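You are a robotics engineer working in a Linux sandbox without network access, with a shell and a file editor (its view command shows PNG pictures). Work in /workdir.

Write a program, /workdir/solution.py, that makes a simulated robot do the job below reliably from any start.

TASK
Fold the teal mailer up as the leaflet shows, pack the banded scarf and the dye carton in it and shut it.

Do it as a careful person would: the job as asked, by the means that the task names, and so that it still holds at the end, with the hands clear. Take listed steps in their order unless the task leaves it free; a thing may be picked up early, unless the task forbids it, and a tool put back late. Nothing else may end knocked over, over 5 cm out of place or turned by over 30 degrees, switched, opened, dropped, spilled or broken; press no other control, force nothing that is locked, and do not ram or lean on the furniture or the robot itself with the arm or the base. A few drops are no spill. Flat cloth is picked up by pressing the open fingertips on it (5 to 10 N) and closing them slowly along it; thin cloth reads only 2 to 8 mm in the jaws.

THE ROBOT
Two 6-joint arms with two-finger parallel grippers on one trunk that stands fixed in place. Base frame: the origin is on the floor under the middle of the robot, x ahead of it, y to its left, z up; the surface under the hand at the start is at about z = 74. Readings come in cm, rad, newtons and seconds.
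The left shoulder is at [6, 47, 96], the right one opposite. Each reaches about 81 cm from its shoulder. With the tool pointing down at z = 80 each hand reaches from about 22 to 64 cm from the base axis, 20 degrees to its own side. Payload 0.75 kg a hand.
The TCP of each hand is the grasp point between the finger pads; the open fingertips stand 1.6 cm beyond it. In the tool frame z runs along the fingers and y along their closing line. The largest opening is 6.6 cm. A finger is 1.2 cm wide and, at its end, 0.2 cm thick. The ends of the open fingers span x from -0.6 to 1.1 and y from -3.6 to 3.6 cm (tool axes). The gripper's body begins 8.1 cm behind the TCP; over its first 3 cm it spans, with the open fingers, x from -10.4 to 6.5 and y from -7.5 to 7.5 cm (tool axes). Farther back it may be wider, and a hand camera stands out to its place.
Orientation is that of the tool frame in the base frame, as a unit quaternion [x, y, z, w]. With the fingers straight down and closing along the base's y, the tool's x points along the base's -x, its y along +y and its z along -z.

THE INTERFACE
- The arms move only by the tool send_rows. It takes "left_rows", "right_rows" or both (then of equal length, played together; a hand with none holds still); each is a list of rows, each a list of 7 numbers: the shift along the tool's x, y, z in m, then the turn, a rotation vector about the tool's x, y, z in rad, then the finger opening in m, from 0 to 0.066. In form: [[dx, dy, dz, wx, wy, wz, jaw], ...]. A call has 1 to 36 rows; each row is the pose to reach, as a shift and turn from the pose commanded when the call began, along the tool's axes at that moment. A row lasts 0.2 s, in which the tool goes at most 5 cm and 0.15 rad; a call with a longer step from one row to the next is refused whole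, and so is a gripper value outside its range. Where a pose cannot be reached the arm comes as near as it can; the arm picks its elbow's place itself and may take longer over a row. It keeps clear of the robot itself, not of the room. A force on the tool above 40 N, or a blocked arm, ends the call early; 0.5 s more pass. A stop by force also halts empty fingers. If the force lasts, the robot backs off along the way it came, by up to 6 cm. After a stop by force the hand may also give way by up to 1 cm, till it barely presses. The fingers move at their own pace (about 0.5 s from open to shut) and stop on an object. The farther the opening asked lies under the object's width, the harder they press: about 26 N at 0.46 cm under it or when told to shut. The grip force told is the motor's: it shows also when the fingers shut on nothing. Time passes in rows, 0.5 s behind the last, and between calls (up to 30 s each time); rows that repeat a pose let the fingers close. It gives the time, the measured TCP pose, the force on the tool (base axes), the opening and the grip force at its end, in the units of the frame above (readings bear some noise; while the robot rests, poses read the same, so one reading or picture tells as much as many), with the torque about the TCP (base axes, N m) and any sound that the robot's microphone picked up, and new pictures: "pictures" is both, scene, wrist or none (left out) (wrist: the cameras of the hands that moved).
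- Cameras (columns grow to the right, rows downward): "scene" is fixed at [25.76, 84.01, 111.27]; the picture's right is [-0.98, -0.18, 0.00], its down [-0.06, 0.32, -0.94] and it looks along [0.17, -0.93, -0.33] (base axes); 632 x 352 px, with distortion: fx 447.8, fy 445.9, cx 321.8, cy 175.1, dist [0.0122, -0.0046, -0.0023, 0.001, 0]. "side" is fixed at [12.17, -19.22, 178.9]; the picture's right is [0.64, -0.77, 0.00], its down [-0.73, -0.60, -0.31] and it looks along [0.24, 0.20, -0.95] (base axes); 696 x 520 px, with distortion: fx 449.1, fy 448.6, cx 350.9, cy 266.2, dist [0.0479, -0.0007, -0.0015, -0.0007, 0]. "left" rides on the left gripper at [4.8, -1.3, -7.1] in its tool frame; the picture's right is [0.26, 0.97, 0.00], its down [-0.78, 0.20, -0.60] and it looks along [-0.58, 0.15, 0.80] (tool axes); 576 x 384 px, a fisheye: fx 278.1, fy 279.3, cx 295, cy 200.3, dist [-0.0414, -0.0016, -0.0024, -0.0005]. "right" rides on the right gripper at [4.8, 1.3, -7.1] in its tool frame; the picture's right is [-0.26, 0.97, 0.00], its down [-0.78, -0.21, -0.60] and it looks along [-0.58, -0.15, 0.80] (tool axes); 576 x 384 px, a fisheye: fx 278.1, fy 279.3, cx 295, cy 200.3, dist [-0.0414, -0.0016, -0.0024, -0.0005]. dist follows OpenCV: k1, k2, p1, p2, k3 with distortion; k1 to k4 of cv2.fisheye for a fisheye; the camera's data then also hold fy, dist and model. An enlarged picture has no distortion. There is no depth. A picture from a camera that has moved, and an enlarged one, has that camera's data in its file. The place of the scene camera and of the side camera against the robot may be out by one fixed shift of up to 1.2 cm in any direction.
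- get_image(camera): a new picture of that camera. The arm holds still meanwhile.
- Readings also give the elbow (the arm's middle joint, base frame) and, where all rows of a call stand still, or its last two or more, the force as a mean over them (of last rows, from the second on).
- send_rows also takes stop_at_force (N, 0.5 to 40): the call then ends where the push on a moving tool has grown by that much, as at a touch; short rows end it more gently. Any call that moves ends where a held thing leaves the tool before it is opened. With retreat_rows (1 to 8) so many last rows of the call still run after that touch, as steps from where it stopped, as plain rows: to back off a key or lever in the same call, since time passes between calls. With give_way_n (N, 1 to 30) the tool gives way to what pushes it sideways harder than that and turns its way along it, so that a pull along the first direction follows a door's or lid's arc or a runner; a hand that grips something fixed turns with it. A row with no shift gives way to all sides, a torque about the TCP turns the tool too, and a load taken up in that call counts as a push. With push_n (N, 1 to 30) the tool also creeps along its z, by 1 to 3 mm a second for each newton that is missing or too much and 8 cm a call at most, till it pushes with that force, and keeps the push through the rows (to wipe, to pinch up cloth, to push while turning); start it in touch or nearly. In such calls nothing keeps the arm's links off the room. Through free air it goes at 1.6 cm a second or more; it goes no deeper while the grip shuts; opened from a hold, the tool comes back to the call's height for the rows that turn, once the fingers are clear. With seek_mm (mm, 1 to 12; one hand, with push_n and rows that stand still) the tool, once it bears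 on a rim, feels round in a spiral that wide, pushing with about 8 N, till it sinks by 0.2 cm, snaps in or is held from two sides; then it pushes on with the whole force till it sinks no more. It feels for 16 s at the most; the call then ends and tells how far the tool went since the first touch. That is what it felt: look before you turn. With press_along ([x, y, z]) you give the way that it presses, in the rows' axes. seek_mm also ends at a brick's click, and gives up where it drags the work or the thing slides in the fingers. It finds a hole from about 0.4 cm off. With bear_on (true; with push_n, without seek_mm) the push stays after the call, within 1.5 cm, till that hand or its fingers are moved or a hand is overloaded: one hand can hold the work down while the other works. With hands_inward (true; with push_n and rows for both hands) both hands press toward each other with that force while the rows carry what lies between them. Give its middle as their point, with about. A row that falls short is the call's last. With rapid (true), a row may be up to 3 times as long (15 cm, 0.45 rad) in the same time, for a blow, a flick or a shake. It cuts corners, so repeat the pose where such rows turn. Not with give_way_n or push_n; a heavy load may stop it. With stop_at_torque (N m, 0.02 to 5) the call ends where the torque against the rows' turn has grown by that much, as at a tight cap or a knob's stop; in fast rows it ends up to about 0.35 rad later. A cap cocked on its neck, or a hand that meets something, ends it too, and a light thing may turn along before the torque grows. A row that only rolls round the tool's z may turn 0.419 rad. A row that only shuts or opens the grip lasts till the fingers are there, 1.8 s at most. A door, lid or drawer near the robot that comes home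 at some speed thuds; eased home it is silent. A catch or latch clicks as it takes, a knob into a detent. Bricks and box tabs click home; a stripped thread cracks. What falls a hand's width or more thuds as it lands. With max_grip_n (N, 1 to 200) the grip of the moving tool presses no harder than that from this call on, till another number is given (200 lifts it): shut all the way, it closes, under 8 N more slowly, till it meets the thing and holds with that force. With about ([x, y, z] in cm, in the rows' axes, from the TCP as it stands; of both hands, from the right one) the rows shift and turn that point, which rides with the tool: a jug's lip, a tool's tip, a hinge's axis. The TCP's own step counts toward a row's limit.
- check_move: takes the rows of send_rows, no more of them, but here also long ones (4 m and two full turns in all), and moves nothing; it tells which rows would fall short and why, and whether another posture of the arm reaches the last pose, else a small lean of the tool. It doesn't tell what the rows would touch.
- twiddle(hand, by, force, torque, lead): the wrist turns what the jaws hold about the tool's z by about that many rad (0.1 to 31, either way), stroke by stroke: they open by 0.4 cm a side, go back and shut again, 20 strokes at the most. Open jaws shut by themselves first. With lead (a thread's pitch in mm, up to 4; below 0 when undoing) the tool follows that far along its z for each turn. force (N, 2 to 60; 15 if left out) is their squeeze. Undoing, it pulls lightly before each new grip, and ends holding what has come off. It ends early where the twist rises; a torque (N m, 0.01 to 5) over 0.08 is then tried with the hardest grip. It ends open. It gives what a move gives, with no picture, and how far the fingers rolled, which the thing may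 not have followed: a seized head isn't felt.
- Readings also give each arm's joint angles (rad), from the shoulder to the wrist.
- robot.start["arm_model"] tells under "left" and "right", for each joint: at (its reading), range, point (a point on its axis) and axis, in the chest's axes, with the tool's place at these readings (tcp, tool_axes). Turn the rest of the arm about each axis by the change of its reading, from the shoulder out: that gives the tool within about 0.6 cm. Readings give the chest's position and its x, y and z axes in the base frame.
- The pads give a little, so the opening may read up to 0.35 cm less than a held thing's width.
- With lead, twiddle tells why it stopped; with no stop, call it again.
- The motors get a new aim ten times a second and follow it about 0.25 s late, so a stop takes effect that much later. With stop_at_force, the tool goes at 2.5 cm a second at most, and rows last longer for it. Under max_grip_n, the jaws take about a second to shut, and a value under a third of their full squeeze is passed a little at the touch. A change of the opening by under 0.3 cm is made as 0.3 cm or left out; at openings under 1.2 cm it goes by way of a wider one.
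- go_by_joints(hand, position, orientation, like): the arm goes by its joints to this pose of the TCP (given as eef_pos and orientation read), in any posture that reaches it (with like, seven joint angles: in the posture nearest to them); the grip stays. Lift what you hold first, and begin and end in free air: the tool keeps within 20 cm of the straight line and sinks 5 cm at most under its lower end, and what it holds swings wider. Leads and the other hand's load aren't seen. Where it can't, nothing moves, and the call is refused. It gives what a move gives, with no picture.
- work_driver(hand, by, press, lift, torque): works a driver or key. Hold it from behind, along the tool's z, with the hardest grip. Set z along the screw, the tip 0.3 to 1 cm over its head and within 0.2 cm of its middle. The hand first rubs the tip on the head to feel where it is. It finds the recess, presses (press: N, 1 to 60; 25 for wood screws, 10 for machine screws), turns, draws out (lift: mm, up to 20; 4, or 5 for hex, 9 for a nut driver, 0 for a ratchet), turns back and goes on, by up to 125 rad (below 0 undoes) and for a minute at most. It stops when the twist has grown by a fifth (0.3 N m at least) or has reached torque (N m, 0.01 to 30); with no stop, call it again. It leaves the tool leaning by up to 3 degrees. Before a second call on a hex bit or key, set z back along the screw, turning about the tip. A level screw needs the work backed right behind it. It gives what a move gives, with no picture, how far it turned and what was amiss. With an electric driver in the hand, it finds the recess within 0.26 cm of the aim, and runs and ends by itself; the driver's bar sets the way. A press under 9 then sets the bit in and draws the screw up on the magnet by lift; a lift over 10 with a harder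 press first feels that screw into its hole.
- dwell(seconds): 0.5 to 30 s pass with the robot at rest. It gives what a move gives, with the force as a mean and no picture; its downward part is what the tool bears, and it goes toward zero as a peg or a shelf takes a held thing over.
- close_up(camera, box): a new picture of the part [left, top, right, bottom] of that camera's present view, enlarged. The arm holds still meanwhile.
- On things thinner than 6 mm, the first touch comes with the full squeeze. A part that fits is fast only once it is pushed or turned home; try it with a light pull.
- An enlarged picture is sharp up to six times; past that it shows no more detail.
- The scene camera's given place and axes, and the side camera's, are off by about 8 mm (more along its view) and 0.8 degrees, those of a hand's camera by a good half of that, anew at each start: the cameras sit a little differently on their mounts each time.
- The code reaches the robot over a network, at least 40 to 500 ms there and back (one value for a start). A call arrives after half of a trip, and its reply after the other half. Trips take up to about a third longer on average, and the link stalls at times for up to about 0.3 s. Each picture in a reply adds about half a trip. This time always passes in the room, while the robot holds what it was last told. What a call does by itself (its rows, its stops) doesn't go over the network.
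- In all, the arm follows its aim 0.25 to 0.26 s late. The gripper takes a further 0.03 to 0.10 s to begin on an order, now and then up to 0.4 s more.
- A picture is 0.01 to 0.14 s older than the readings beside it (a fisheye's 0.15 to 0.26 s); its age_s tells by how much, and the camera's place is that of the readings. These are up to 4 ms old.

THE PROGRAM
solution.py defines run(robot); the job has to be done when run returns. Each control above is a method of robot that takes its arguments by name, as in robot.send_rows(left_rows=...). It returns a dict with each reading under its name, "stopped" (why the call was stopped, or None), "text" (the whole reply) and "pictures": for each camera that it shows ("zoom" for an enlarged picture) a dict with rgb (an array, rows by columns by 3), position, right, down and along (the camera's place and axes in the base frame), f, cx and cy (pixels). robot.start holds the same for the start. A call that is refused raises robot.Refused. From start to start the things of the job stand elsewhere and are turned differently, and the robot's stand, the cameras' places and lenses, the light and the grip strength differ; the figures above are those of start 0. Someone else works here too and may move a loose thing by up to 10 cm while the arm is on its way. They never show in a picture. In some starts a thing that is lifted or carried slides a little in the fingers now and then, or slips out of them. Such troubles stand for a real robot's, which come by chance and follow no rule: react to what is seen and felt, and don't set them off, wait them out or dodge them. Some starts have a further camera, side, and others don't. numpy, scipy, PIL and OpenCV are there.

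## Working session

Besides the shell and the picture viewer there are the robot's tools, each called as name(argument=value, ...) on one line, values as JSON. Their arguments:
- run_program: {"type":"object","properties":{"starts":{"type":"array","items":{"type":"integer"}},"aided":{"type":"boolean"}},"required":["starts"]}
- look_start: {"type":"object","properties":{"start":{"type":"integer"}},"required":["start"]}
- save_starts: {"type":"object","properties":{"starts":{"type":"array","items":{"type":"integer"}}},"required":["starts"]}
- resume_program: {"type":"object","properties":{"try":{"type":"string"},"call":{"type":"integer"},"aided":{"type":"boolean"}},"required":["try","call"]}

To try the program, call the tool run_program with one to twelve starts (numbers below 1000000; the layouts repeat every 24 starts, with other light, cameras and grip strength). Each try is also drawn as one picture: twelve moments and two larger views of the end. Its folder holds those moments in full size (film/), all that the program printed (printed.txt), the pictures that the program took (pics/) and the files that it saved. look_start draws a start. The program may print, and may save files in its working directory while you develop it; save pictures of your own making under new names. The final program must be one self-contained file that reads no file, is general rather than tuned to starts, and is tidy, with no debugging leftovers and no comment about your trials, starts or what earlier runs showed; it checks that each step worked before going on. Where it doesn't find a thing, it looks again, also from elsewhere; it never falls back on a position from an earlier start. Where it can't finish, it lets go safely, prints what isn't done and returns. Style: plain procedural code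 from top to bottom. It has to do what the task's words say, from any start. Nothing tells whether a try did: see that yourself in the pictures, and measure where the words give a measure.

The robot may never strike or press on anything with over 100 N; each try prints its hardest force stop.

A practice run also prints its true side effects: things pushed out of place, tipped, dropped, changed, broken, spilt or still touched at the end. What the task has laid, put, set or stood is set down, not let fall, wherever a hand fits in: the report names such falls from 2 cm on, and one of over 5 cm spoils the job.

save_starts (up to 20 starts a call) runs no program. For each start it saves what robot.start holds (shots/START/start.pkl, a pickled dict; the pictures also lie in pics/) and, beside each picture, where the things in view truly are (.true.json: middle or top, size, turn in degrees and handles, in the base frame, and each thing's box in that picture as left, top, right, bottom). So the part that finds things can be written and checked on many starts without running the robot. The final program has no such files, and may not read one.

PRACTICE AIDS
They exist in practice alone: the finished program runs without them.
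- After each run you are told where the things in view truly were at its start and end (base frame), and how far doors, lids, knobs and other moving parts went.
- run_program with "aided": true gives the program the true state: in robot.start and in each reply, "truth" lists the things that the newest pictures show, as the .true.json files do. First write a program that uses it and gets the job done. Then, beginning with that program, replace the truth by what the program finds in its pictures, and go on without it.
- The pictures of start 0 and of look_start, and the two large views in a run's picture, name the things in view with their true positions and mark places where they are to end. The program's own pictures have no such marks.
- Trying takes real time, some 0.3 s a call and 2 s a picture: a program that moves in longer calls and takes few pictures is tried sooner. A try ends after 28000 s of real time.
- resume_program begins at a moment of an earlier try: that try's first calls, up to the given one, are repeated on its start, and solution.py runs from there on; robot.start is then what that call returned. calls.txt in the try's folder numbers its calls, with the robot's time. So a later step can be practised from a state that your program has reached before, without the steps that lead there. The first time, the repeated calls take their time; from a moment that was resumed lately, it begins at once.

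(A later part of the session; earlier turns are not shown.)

```bash
cd /workdir && cat src/c_model.py src/d_cal.py src/f_fold.py src/x_dev.py
```

```text
# ---------------------------------------------------------------- the mailer
# Its frame: origin in the middle of the bottom, x to the right side wall, y to the lid.

HALF = 0.15


def mirrored(half):
    return half + [(-x, y) for x, y in half[::-1]]


def make_panels():
    """name: (parent, point on the crease, direction of the crease, outline in the flat blank)"""
    ear = [(9.0, 5.97), (13.76, 5.97), (14.17, 6.4), (14.17, 10.09), (11.68, 11.49), (9.0, 11.66)]
    notch = [(0.0, -10.8), (0.55, -10.94), (0.95, -11.33), (1.1, -11.86)]
    corner = [(7.7, 26.28), (7.55, 27.05), (7.09, 27.78), (6.33, 28.29), (5.62, 28.44)]
    wing = [(8.22, 12.23), (9.02, 12.32), (9.9, 12.68), (10.76, 13.27), (11.76, 14.26), (12.65, 15.39),
            (13.52, 16.78), (13.52, 20.25), (8.22, 22.13)]
    panels = {
        "base": (None, None, None, mirrored([(9.33, -5.65), (9.33, 5.65)])),
        "front": ("base", (0, -5.65), (-1, 0), mirrored(notch + [(9.0, -11.86), (9.0, -5.65)])[:-1]),
        "back": ("base", (0, 5.65), (1, 0), mirrored([(9.0, 5.65), (9.0, 11.96)])),
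        "lid": ("back", (0, 11.96), (1, 0), mirrored([(8.22, 11.96), (8.22, 22.86)])),
        "tuck": ("lid", (0, 22.86), (1, 0), mirrored([(7.7, 22.86)] + corner))}
    for hand, s in SIDE.items():
        for name, parent, x, outline in (
                ("outer", "base", 9.33, [(9.33, -5.75), (15.63, -5.75), (15.63, 5.75), (9.33, 5.75)]),
                ("top", hand + " outer", 15.63, [(15.63, -5.33), (16.3, -5.32), (16.3, 5.32), (15.63, 5.33)]),
                ("inner", hand + " top", 16.3, [(16.3, -5.32), (22.3, -5.03), (22.3, 5.03), (16.3, 5.32)]),
                ("front ear", "front", 9.0, [(x, -y) for x, y in ear[::-1]]),
                ("back ear", "back", 9.0, ear),
                ("wing", "lid", 8.22, wing)):
            panels[hand + " " + name] = (parent, (s * x, 0), (0, -s), [(s * a, b) for a, b in outline][::s])
    return panels


PANELS = make_panels()
SLOTS = [[(x - 0.25, y - 1.2), (x - 0.25, y + 1.2), (x + 0.25, y + 1.2), (x + 0.25, y - 1.2)]
         for x in (-8.65, 8.65) for y in (-2.96, 2.96)]


def mailer_axes(pose=None):
    return about(UP, np.degrees((W.pose if pose is None else pose)[2]))


def in_world(points, pose=None):
    """Base-frame place of points given in the mailer's frame, with z from the table."""
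    pose = W.pose if pose is None else pose
    return np.asarray(points, float) @ mailer_axes(pose).T + [pose[0], pose[1], TABLE]


def in_mailer(points):
    return (np.asarray(points, float) - [W.pose[0], W.pose[1], TABLE]) @ mailer_axes()


def panel_frames(angle):
    """For each panel, the turn and shift that take it from the flat blank to its place at these crease angles."""
    frames = {}
    for name, (parent, point, direction, _) in PANELS.items():
        rot, shift = frames.get(parent, (np.eye(3), np.zeros(3)))
        if parent and angle.get(name, 0):
            step, pivot = about([*direction, 0], angle[name]), np.array([*point, HALF])
            rot, shift = rot @ step, shift + rot @ (pivot - step @ pivot)
        frames[name] = rot, shift
    return frames


def on_panel(name, point, angle):
    rot, shift = panel_frames(angle)[name]
    return rot @ point + shift


def flat_outline():
    """Points on the cut edges of the flat blank's upper face, and the outward normals there."""
    outlines = [np.array(p[3], np.float32) for p in PANELS.values()]
    points, normals = [], []
    for i, outline in enumerate(outlines + [np.array(s) for s in SLOTS]):
        for a, b in zip(outline, np.roll(outline, -1, 0)):
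            length = np.linalg.norm(b - a)
            normal = np.array([b[1] - a[1], a[0] - b[0]]) / length
            for s in np.arange(0.2, length - 0.19, 0.25) if length > 0.6 else []:
                q = a + (b - a) * s / length
                on_tab = abs(q[0]) > 22.2 and 1.6 < abs(q[1]) < 4.3
                beside = tuple(map(float, q + 0.08 * normal))
                joined = i < len(outlines) and any(cv2.pointPolygonTest(o, beside, False) >= 0 for o in outlines)
                if not on_tab and not joined:
                    points.append([*q, 2 * HALF])
                    normals.append([*normal, 0])
    return np.array(points), np.array(normals)


FLAT_POINTS, FLAT_NORMALS = flat_outline()


# ---------------------------------------------------------------- seeing the fingers and the flat blank

def finger_corners(jaw, s):
    """Corners of the last 3.2 cm of a finger in the tool frame: four at its end, four behind."""
    y = jaw / 2
    return np.array([(0.87, y, 1.6), (0.87, y + 0.21, 1.6), (-0.11, y + 0.21, 1.6), (-0.11, y, 1.6),
                     (1.52, y + 0.31, -1.6), (1.52, y + 1.57, -1.6), (-1.25, y + 1.57, -1.6),
                     (-1.25, y + 0.31, -1.6)]) * [1, s, 1]


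def finger_silhouette(jaw, eye):
    """Points on the fingers' outline as seen from eye, with the edge's direction and the way out of the finger."""
    faces = [(0, 1, 2, 3), (0, 1, 5, 4), (1, 2, 6, 5), (2, 3, 7, 6), (3, 0, 4, 7)]
    found = []
    for s in (1, -1):
        c = finger_corners(jaw, s)
        facing = []
        for f in faces:
            n = np.cross(c[f[2]] - c[f[0]], c[f[3]] - c[f[1]])
            facing.append(n @ (c[f[0]] - c.mean(0)) * (n @ (eye - c[f[0]])) > 0)
        for i in range(5):
            for j in range(i):
                ends = c[sorted(set(faces[i]) & set(faces[j]))]
                if len(ends) == 2 and facing[i] != facing[j] and np.linalg.norm(ends[1] - ends[0]) > 0.5:
                    along = unit(ends[1] - ends[0])
                    found += [(p, along, unit(p - c.mean(0)))
                              for p in np.linspace(ends[0] + 0.15 * along, ends[1] - 0.15 * along, 12)]
    return [np.array(a) for a in zip(*found)]


def edge_normals(cam, points, along, outward):
    uv = project(cam, points)
    n = (project(cam, points + 0.02 * along) - uv)[:, ::-1] * [1, -1]
    n /= np.linalg.norm(n, axis=1)[:, None] + 1e-9
    return uv, n * np.sign(np.sum(n * (project(cam, points + 0.02 * outward) - uv), 1))[:, None]


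def find_drop(image, uv, normal, reach, ratio):
    """Where, within reach pixels along each normal, the image falls most steeply to under ratio of its value."""
    steps = np.arange(-reach - 3, reach + 3.1, 0.5)
    profile = sample(image, uv[:, None] + steps[None, :, None] * normal[:, None])
    fall = profile[:, :-4] - profile[:, 4:]
    score = fall[:, 4:-4] * (profile[:, 10:-2] < ratio * profile[:, :-12]) / (1 + (steps[6:-6] / reach) ** 2)
    k, i = score.argmax(1) + 4, np.arange(len(uv))
    a, b, c = fall[i, k - 1], fall[i, k], fall[i, k + 1]
    shift = steps[k + 2] + np.clip(0.25 * (a - c) / np.minimum(a - 2 * b + c, -1e-3), -0.5, 0.5)
    return uv + shift[:, None] * normal, score.max(1)


def align_camera(cam, points, seen, normal, weight, scale, stiffness, home=None):
    """Moves the camera so that the points fall on the edges seen. Gives it, the misses and the information matrix."""
    for _ in range(3):
        miss = np.sum((project(cam, points) - seen) * normal, 1)
        jac = np.array([np.sum((project(nudged(cam, d), points) - seen) * normal, 1) - miss
                        for d in np.eye(6) * 1e-4]).T / 1e-4
        w = weight / (1 + (miss / scale) ** 2)
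        info = jac.T @ (jac * w[:, None])
        away = np.r_[cam["position"] - home["position"], turn_of(cam["R"] @ home["R"].T)] if home else np.zeros(6)
        cam = nudged(cam, -np.linalg.solve(info + np.diag(stiffness), jac.T @ (w * miss) + stiffness * away))
    return cam, miss, info


def fit_mount(reply, hand):
    """The hand camera's true place in the tool frame, from the fingers in its picture."""
    home = camera_of(reply["pictures"][hand])
    rot = Rotation.from_quat(reply[hand + "_orientation"]).as_matrix()
    home.update(position=rot.T @ (home["position"] - reply[hand + "_eef_pos"]), R=rot.T @ home["R"])
    bright = cv2.GaussianBlur(home["rgb"][..., 1].astype(np.float32), (0, 0), 0.6)
    cam = home
    for reach in (30, 25, 15, 8, 4, 3, 2):
        points, along, outward = finger_silhouette(reply[hand + "_grip_width"], cam["position"])
        uv, normal = edge_normals(cam, points, along, outward)
        seen, score = find_drop(bright, uv, -normal, reach, 0.65)
        cam, miss, _ = align_camera(cam, points, seen, normal, score > 12, reach / 4,
                                    np.array([0.25, 0.25, 0.25, 1e4, 1e4, 1e4]), home)
    return cam["position"], cam["R"], np.mean((np.abs(miss) < 0.8) & (score > 12))


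def hand_camera(hand, picture):
    p, rot = tool_pose(hand)
    place, axes = W.arm[hand].mount
    return dict(picture, position=p + rot @ place, R=rot @ axes)


def fit_flat(cam, pose, reaches=(30, 20, 12, 8, 5, 3, 3)):
    """The camera's true place against the flat blank, how many edge points agree, and the information matrix."""
    rgb = cv2.GaussianBlur(cam["rgb"].astype(np.float32), (0, 0), 0.7)
    teal, bright = np.clip(rgb[..., 1] - rgb[..., 0], 0, None), rgb.max(2)
    points, outward = in_world(FLAT_POINTS, pose), FLAT_NORMALS @ mailer_axes(pose).T
    for reach in reaches:
        uv, normal = edge_normals(cam, points, np.cross(UP, outward), outward)
        seen, score = find_drop(teal, uv, normal, reach, 0.45)
        good = ((score > 10) & (seen > 3).all(1) & (seen < np.array(teal.shape[::-1]) - 4).all(1)
                & (sample(bright, seen + 7 * normal) > 60))
        cam, miss, info = align_camera(cam, points, seen, normal, good, reach / 5, np.array([5, 5, 5, 500, 500, 500.0]))
    return cam, int((good & (np.abs(miss) < 1)).sum()), info


# ---------------------------------------------------------------- poses in the mailer's frame

def leaning(azimuth, tilt, housing):
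    """Tool axes: the fingers point toward azimuth, tilted from straight down; the housing faces its own azimuth."""
    a = np.radians(azimuth)
    return about([np.sin(a), -np.cos(a), 0], tilt) @ about(UP, housing) @ np.diag([-1.0, 1, -1])


def spot(point, lean, jaw, finger=0, force=(0, 0, 0), side="left"):
    """The pose with a fingertip (finger 0: the middle of both) at point. For the right side it is mirrored."""
    rot = leaning(*lean)
    p = np.asarray(point, float) - rot @ [0.38, finger * (jaw / 2 + 0.1), 1.6]
    flip = np.array([-SIDE[side], 1, 1])
    axes = mailer_axes()
    return in_world(p * flip), axes @ (rot * flip[:, None] * flip[[1, 0, 2]]), jaw, axes @ (np.array(force) * flip)


def on_flap(name, angle, along, radius, lean, jaw, finger=0, push=0, bear=0, gap=0.1, side="left"):
    """A fingertip on the outer face of a flap folded to angle: it pushes the flap on, and bears toward its crease."""
    _, point, direction, _ = PANELS[name]
    angles = {key: W.angle.get(key.replace("left", side), 0) for key in PANELS}
    rot, shift = panel_frames({**angles, **(angle if isinstance(angle, dict) else {name: angle})})[name]
    out = np.cross(UP, [*direction, 0])
    flat = np.array([*point, -gap]) + radius * out + along * np.abs([*direction, 0])
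    return spot(rot @ flat + shift, lean, jaw, finger, rot @ (push * UP - bear * out), side)


def lifted(hand, height, jaw=None):
    arm = W.arm[hand]
    return arm.goal[0] + height * UP, arm.goal[1], arm.jaw if jaw is None else jaw, np.zeros(3)


def hold(hand, place, lean, jaw=0.0, force=10, side="left", above=9):
    """Presses the mailer on the table with the fingertips."""
    fly(**{hand: [spot((*place, above), lean, jaw, side=side), spot((*place, 2.5), lean, jaw, side=side)]})
    play({hand: [spot((*place, 0.9), lean, jaw, side=side)]}, speed=0.7, free=True)
    play({hand: [spot((*place, 0.4), lean, jaw, side=side),
                 spot((*place, 0.4), lean, jaw, force=(0, 0, -force), side=side)]}, speed=0.4)


def let_go(hand, height=9):
    play({hand: [lifted(hand, 0), lifted(hand, 1)]}, speed=1)
    play({hand: [lifted(hand, height - 1)]}, free=True)


def drag(hand, pose):
    """Slides the mailer to a pose under the hand that presses on it."""
    arm, path, start = W.arm[hand], [], W.pose.copy()
    p, rot = in_mailer(arm.goal[0]), mailer_axes().T @ arm.goal[1]
    for t in np.linspace(0, 1, 7)[1:]:
        W.pose = start + (np.array(pose) - start) * t
        path.append((in_world(p), mailer_axes() @ rot, arm.jaw, arm.force))
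    play({hand: path}, speed=1.0, spin=0.06)


def lift_edge(hand, name, along, radius, lean, finger, side="left"):
    """Sets an open finger on the table beside a flat flap, bears against the flap's edge and lifts it a little."""
    def beside(gap, height, down=0, bear=0):
        p, rot, jaw, force = on_flap(name, 0, along, radius + gap, lean, 6.0, finger, bear=bear, gap=-height, side=side)
        return p, rot, jaw, force - down * UP
    fly(**{hand: [beside(0.7, 8), beside(0.7, 2.5)]})
    for _ in range(4):
        play({hand: [beside(0.7, 0.6)]}, speed=0.7, free=True)
        play({hand: [beside(0.7, 0, 1), beside(0, 0, 1), beside(0, 0, 1, 6)]}, speed=0.15)
        play({hand: [beside(0, 0, 0, 6), on_flap(name, 13, along, radius, lean, 6.0, finger, bear=6, gap=0, side=side)]},
             speed=0.3)
        print('bite', W.reply[hand + "_finger_force"])
        if W.reply[hand + "_finger_force"] > 1.2:
            return
        play({hand: [beside(0, 2), beside(0.7, 2)]}, speed=1)
    raise Stuck(f"the {name} could not be lifted")


import pickle, json, time
np.set_printoptions(precision=2, suppress=True, linewidth=200)
def frame(along, closing):
    z = unit(along); y = unit(np.asarray(closing, float) - z * (z @ np.asarray(closing, float)))
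    return np.array([np.cross(y, z), y, z]).T
def lean(az, tilt, housing):
    """tool tilted from vertical toward azimuth az (mailer frame); its housing faces azimuth housing"""
    return about([np.sin(np.radians(az)), -np.cos(np.radians(az)), 0], tilt) @ about(UP, housing) @ np.diag([-1.0, 1, -1])
def mir(h, az): return az if h == 'left' else 180 - az
def at(p, R, jaw, point=None, s=0, force=(0,0,0)):
    point = np.array([0.38, s * (jaw / 2 + 0.1), 1.6]) if point is None else np.asarray(point)
    Rw = mailer_axes() @ R
    return (in_world(p) - Rw @ point, Rw, jaw, mailer_axes() @ np.array(force,float))
def tip(h, s=0):
    p, R = tool_pose(h)
    return in_mailer(p + R @ np.array([0.38, s * (W.reply[h + '_grip_width'] / 2 + 0.1), 1.6]))
def truth(r=None):
    r = r or W.reply
    return {t['name'].replace('teal mailer ', ''): t for t in r.get('truth', [])}
def tpose(r=None):
    T = truth(r); m = T['teal mailer']; a = np.radians(m['yaw'])
    for n, sg in (('back wall', 1), ('front wall', -1)):
        if n in T:
            d = (np.array(T[n]['pivot']) - m['centre']) * sg; b = np.arctan2(d[1], d[0]) - np.pi / 2
            a = a + np.pi * np.round((b - a) / np.pi); break
    if 'left outer wall' in T and 'right outer wall' in T:
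        d = np.array(T['right outer wall']['pivot']) - T['left outer wall']['pivot']; a = np.arctan2(d[1], d[0])
    return np.array([m['centre'][0], m['centre'][1], a])
def short(n): return ''.join(w[0] for w in n.split()) if ' ' in n else n
def key_of(n): return n.replace(' wall top',' top').replace(' wall','').replace('lid wing','wing').replace('tuck flap','tuck')
def tangles(r=None):
    T={key_of(n):t for n,t in truth(r).items() if 'now' in t}; A={k:t['now'] for k,t in T.items()}
    def ang(k,sg):
        d=mailer_axes().T@np.array(T[k]['axis'])*(1 if k.startswith('left') else -1); return np.degrees(np.arctan2(d[2]*sg,d[1]))
    for s in HANDS:
        if s+' front ear' in T: A.setdefault('front',ang(s+' front ear',-1))
        if s+' back ear' in T: A.setdefault('back',ang(s+' back ear',1))
    for s in HANDS:
        if s+' wing' in T and 'back' in A: A.setdefault('lid',(ang(s+' wing',1)-A['back']+90)%360-90)
    return A
def tstr(r=None):
    T = truth(r)
    s = ' '.join(f"{short(n)}={v:.0f}" for n, v in sorted(tangles(r).items()) if abs(v) > 1.5)
    if 'teal mailer' in T:
        m = T['teal mailer']; s += f" | M {in_mailer(m['centre'])[:2].round(1)} yaw {(m['yaw']-np.degrees(W.pose[2])+90)%180-90:.0f}"+(f" tilt {m['tilt']}" if m.get('tilt') else '')
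    return s
def say(tag, h=None, s=0):
    o = f"[{W.reply['clock']:.0f}] {tag}"
    for hh in ([h] if h else HANDS): o += f" {hh[0]}:tip {tip(hh, s).round(1)} F {(mailer_axes().T @ np.array(W.reply[hh + '_force'])).round()} g {W.reply[hh+'_grip_width']}"
    print(o, tstr(), ('STOP ' + W.reply['stopped'][:90]) if W.reply['stopped'] else '', W.reply.get('sound', '') )
def zoom(name, P, rad, cam='scene'):
    c = camera_of(W.cams[cam]); P = in_world(P); u = project(c, P); s = rad * c['f'] / np.linalg.norm(P - c['position']); H, Wd = c['rgb'].shape[:2]
    r = W.robot.close_up(camera=cam, box=[float(max(0, u[0] - s * Wd / H)), float(max(0, u[1] - s)), float(min(Wd, u[0] + s * Wd / H)), float(min(H, u[1] + s))])
    cv2.imwrite('z_' + name + '.png', r['pictures']['zoom']['rgb'][:, :, ::-1]); return r
def save_state(name):
    st = {k: v for k, v in vars(W).items() if k not in ('robot',)}
    pickle.dump(st, open(name + '.state', 'wb')); print('STATE', name, 'clock', W.reply['clock'])
def load_state(robot, path):
    vars(W).update(pickle.load(open(path, 'rb'))); W.robot = robot
def dev_begin(robot):
    W.robot = robot; W.reply = robot.start; W.cams = robot.start['pictures']
    W.pose = tpose(robot.start)
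    for h in HANDS:
        arm = W.arm[h] = make_arm(robot.start, h)
        m = fit_mount(robot.start, h); arm.mount = m[:2]; print(h, 'mount', m[0], m[2])
    for h in HANDS:
        p = [36.0, -SIDE[h] * 22.0, 96.0]
        take_readings(robot.go_by_joints(hand=h, position=p, orientation=[0, 1, 0, 0]))
        W.arm[h].command = W.arm[h].goal = (np.array(p), np.diag([-1.0, 1, -1]))
def dev_calibrate(views):
    from scipy.optimize import least_squares
    data = {h: [] for h in HANDS}
    for v in views:
        r = play({h: [at(*v[h], OPEN)] for h in v}, hold=2, free=True, pictures='wrist')
        for h in v:
            arm = W.arm[h]; c0 = hand_camera(h, r['pictures'][h])
            c, n, info = max((fit_flat(nudged(c0, np.r_[0, 0, 0, np.random.randn(3) * 0.04 * (k > 0)]), W.pose) for k in range(4 if len(data[h]) < 2 else 1)), key=lambda o: o[1])
            pe = c['position'] - c['R'] @ arm.mount[1].T @ arm.mount[0]
            if n: print(h, n, 'pred err', pe - tool_pose(h)[0], 'track err', tool_pose(h)[0] - arm.goal[0], 'lead', (arm.lead*1000).round().ravel())
            if n > 120: data[h].append((arm.q.copy(), np.zeros(6), pe, c['R'] @ arm.mount[1].T))
            def f(x):
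                o = []
                for q, sl, p, R in data[h]:
                    p1, R1 = forward(arm, q + sl + x)[:2]; o.append(np.r_[p1 - p, turn_of(R1 @ R.T) * 10])
                return np.r_[np.ravel(o), x * 3]
            arm.offset = least_squares(f, arm.offset).x
    print({h: np.degrees(W.arm[h].offset) for h in HANDS})
    return data

def std_cal():
    V=[((14,2,14),30,5,90),((10,-2,9),-20,25,40),((14,2,8),90,25,30),((11,-3,10),-60,20,-20),((13,-2,7),-20,30,70),((13,2,7),30,10,10),((14,0,6),100,20,80)]
    return dev_calibrate([{h:((SIDE[h]*p[0],p[1],p[2]), lean(mir(h,az),t,mir(h,ho))) for h in HANDS} for p,az,t,ho in V])
LOG=[]
_take=take_readings
def take_readings(reply):
    odd=[l for l in reply.get('text','').split('\n') if l.strip() and not l.startswith(('left_','right_','chest','clock','truth','stops so far','picture')) and 'joints allow' not in l]
    if odd: print('  TEXT',' / '.join(odd)[:260])
    _take(reply); LOG.append(({h:(a.command,a.offset.copy(),a.lead.copy(),a.goal) for h,a in W.arm.items()},{k:v for k,v in reply.items() if k not in('pictures','text')}))
def peek(tag,h=None,s=0,cam='scene'):
    r=W.robot.get_image(camera=cam); W.reply=dict(W.reply,truth=r.get('truth',[])); say(tag,h,s)
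def _unused(h,force):
    arm=W.arm[h]; d=arm.command[1].T@(-UP)
    take_readings(W.robot.send_rows(**{h+'_rows':[[0,0,0,0,0,0,arm.jaw/100]]*5},push_n=force,press_along=d.tolist(),bear_on=True))
def low_finger(R): return -1 if R[2,1]>0 else 1
X_=np.array([1.,0,0])
def look(tag,h='left',s=1,upd=True,cams=None):
    tr=[]
    for c in cams or [h]: tr+=W.robot.get_image(camera=c).get('truth',[])
    W.reply=dict(W.reply,truth=tr); say(tag+f" gf {W.reply[h+'_finger_force']}",h,s)
    if upd and 'teal mailer' in truth():
        p=tpose(); p[2]=W.pose[2]+(p[2]-W.pose[2]+np.pi/2)%np.pi-np.pi/2; W.pose[:]=p
def page(phi,x,r,dive,yaw,lag,jaw,gap=0,N=0,T=0):
    R=about(X_,phi)@about(UP,-yaw)@lean(0,90-dive,90)@about(UP,-lag)
    return at(np.array([x,5.65,0.15])+about(X_,phi)@np.array([0,r,-0.25-gap]),R,jaw,s=1,force=about(X_,phi)@np.array([0,-T,N]))
def shifted(pose,d): return (pose[0]+np.asarray(d,float),*pose[1:])
def here(h,jaw=None): a=W.arm[h]; return (*a.goal,a.jaw if jaw is None else jaw,np.zeros(3))

def see(tag,h='left',s=0,upd=True,cams=('scene','side')):
    look(tag,h,s,upd=upd,cams=cams)
    if upd: W.angle.update(tangles())
def guarded(robot,state,*steps):
    import traceback,sys
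    try:
        load_state(robot,state); take_readings(robot.start)
        for f in steps: f(); save_state(f.__name__)
    except (Blocked,Stuck) as e: print('ERR',str(e)[:100],[f'{f.name}:{f.lineno}' for f in traceback.extract_tb(sys.exc_info()[2])]); see('end')
    finally: pickle.dump((robot.start,LOG),open('log.pkl','wb'))
```

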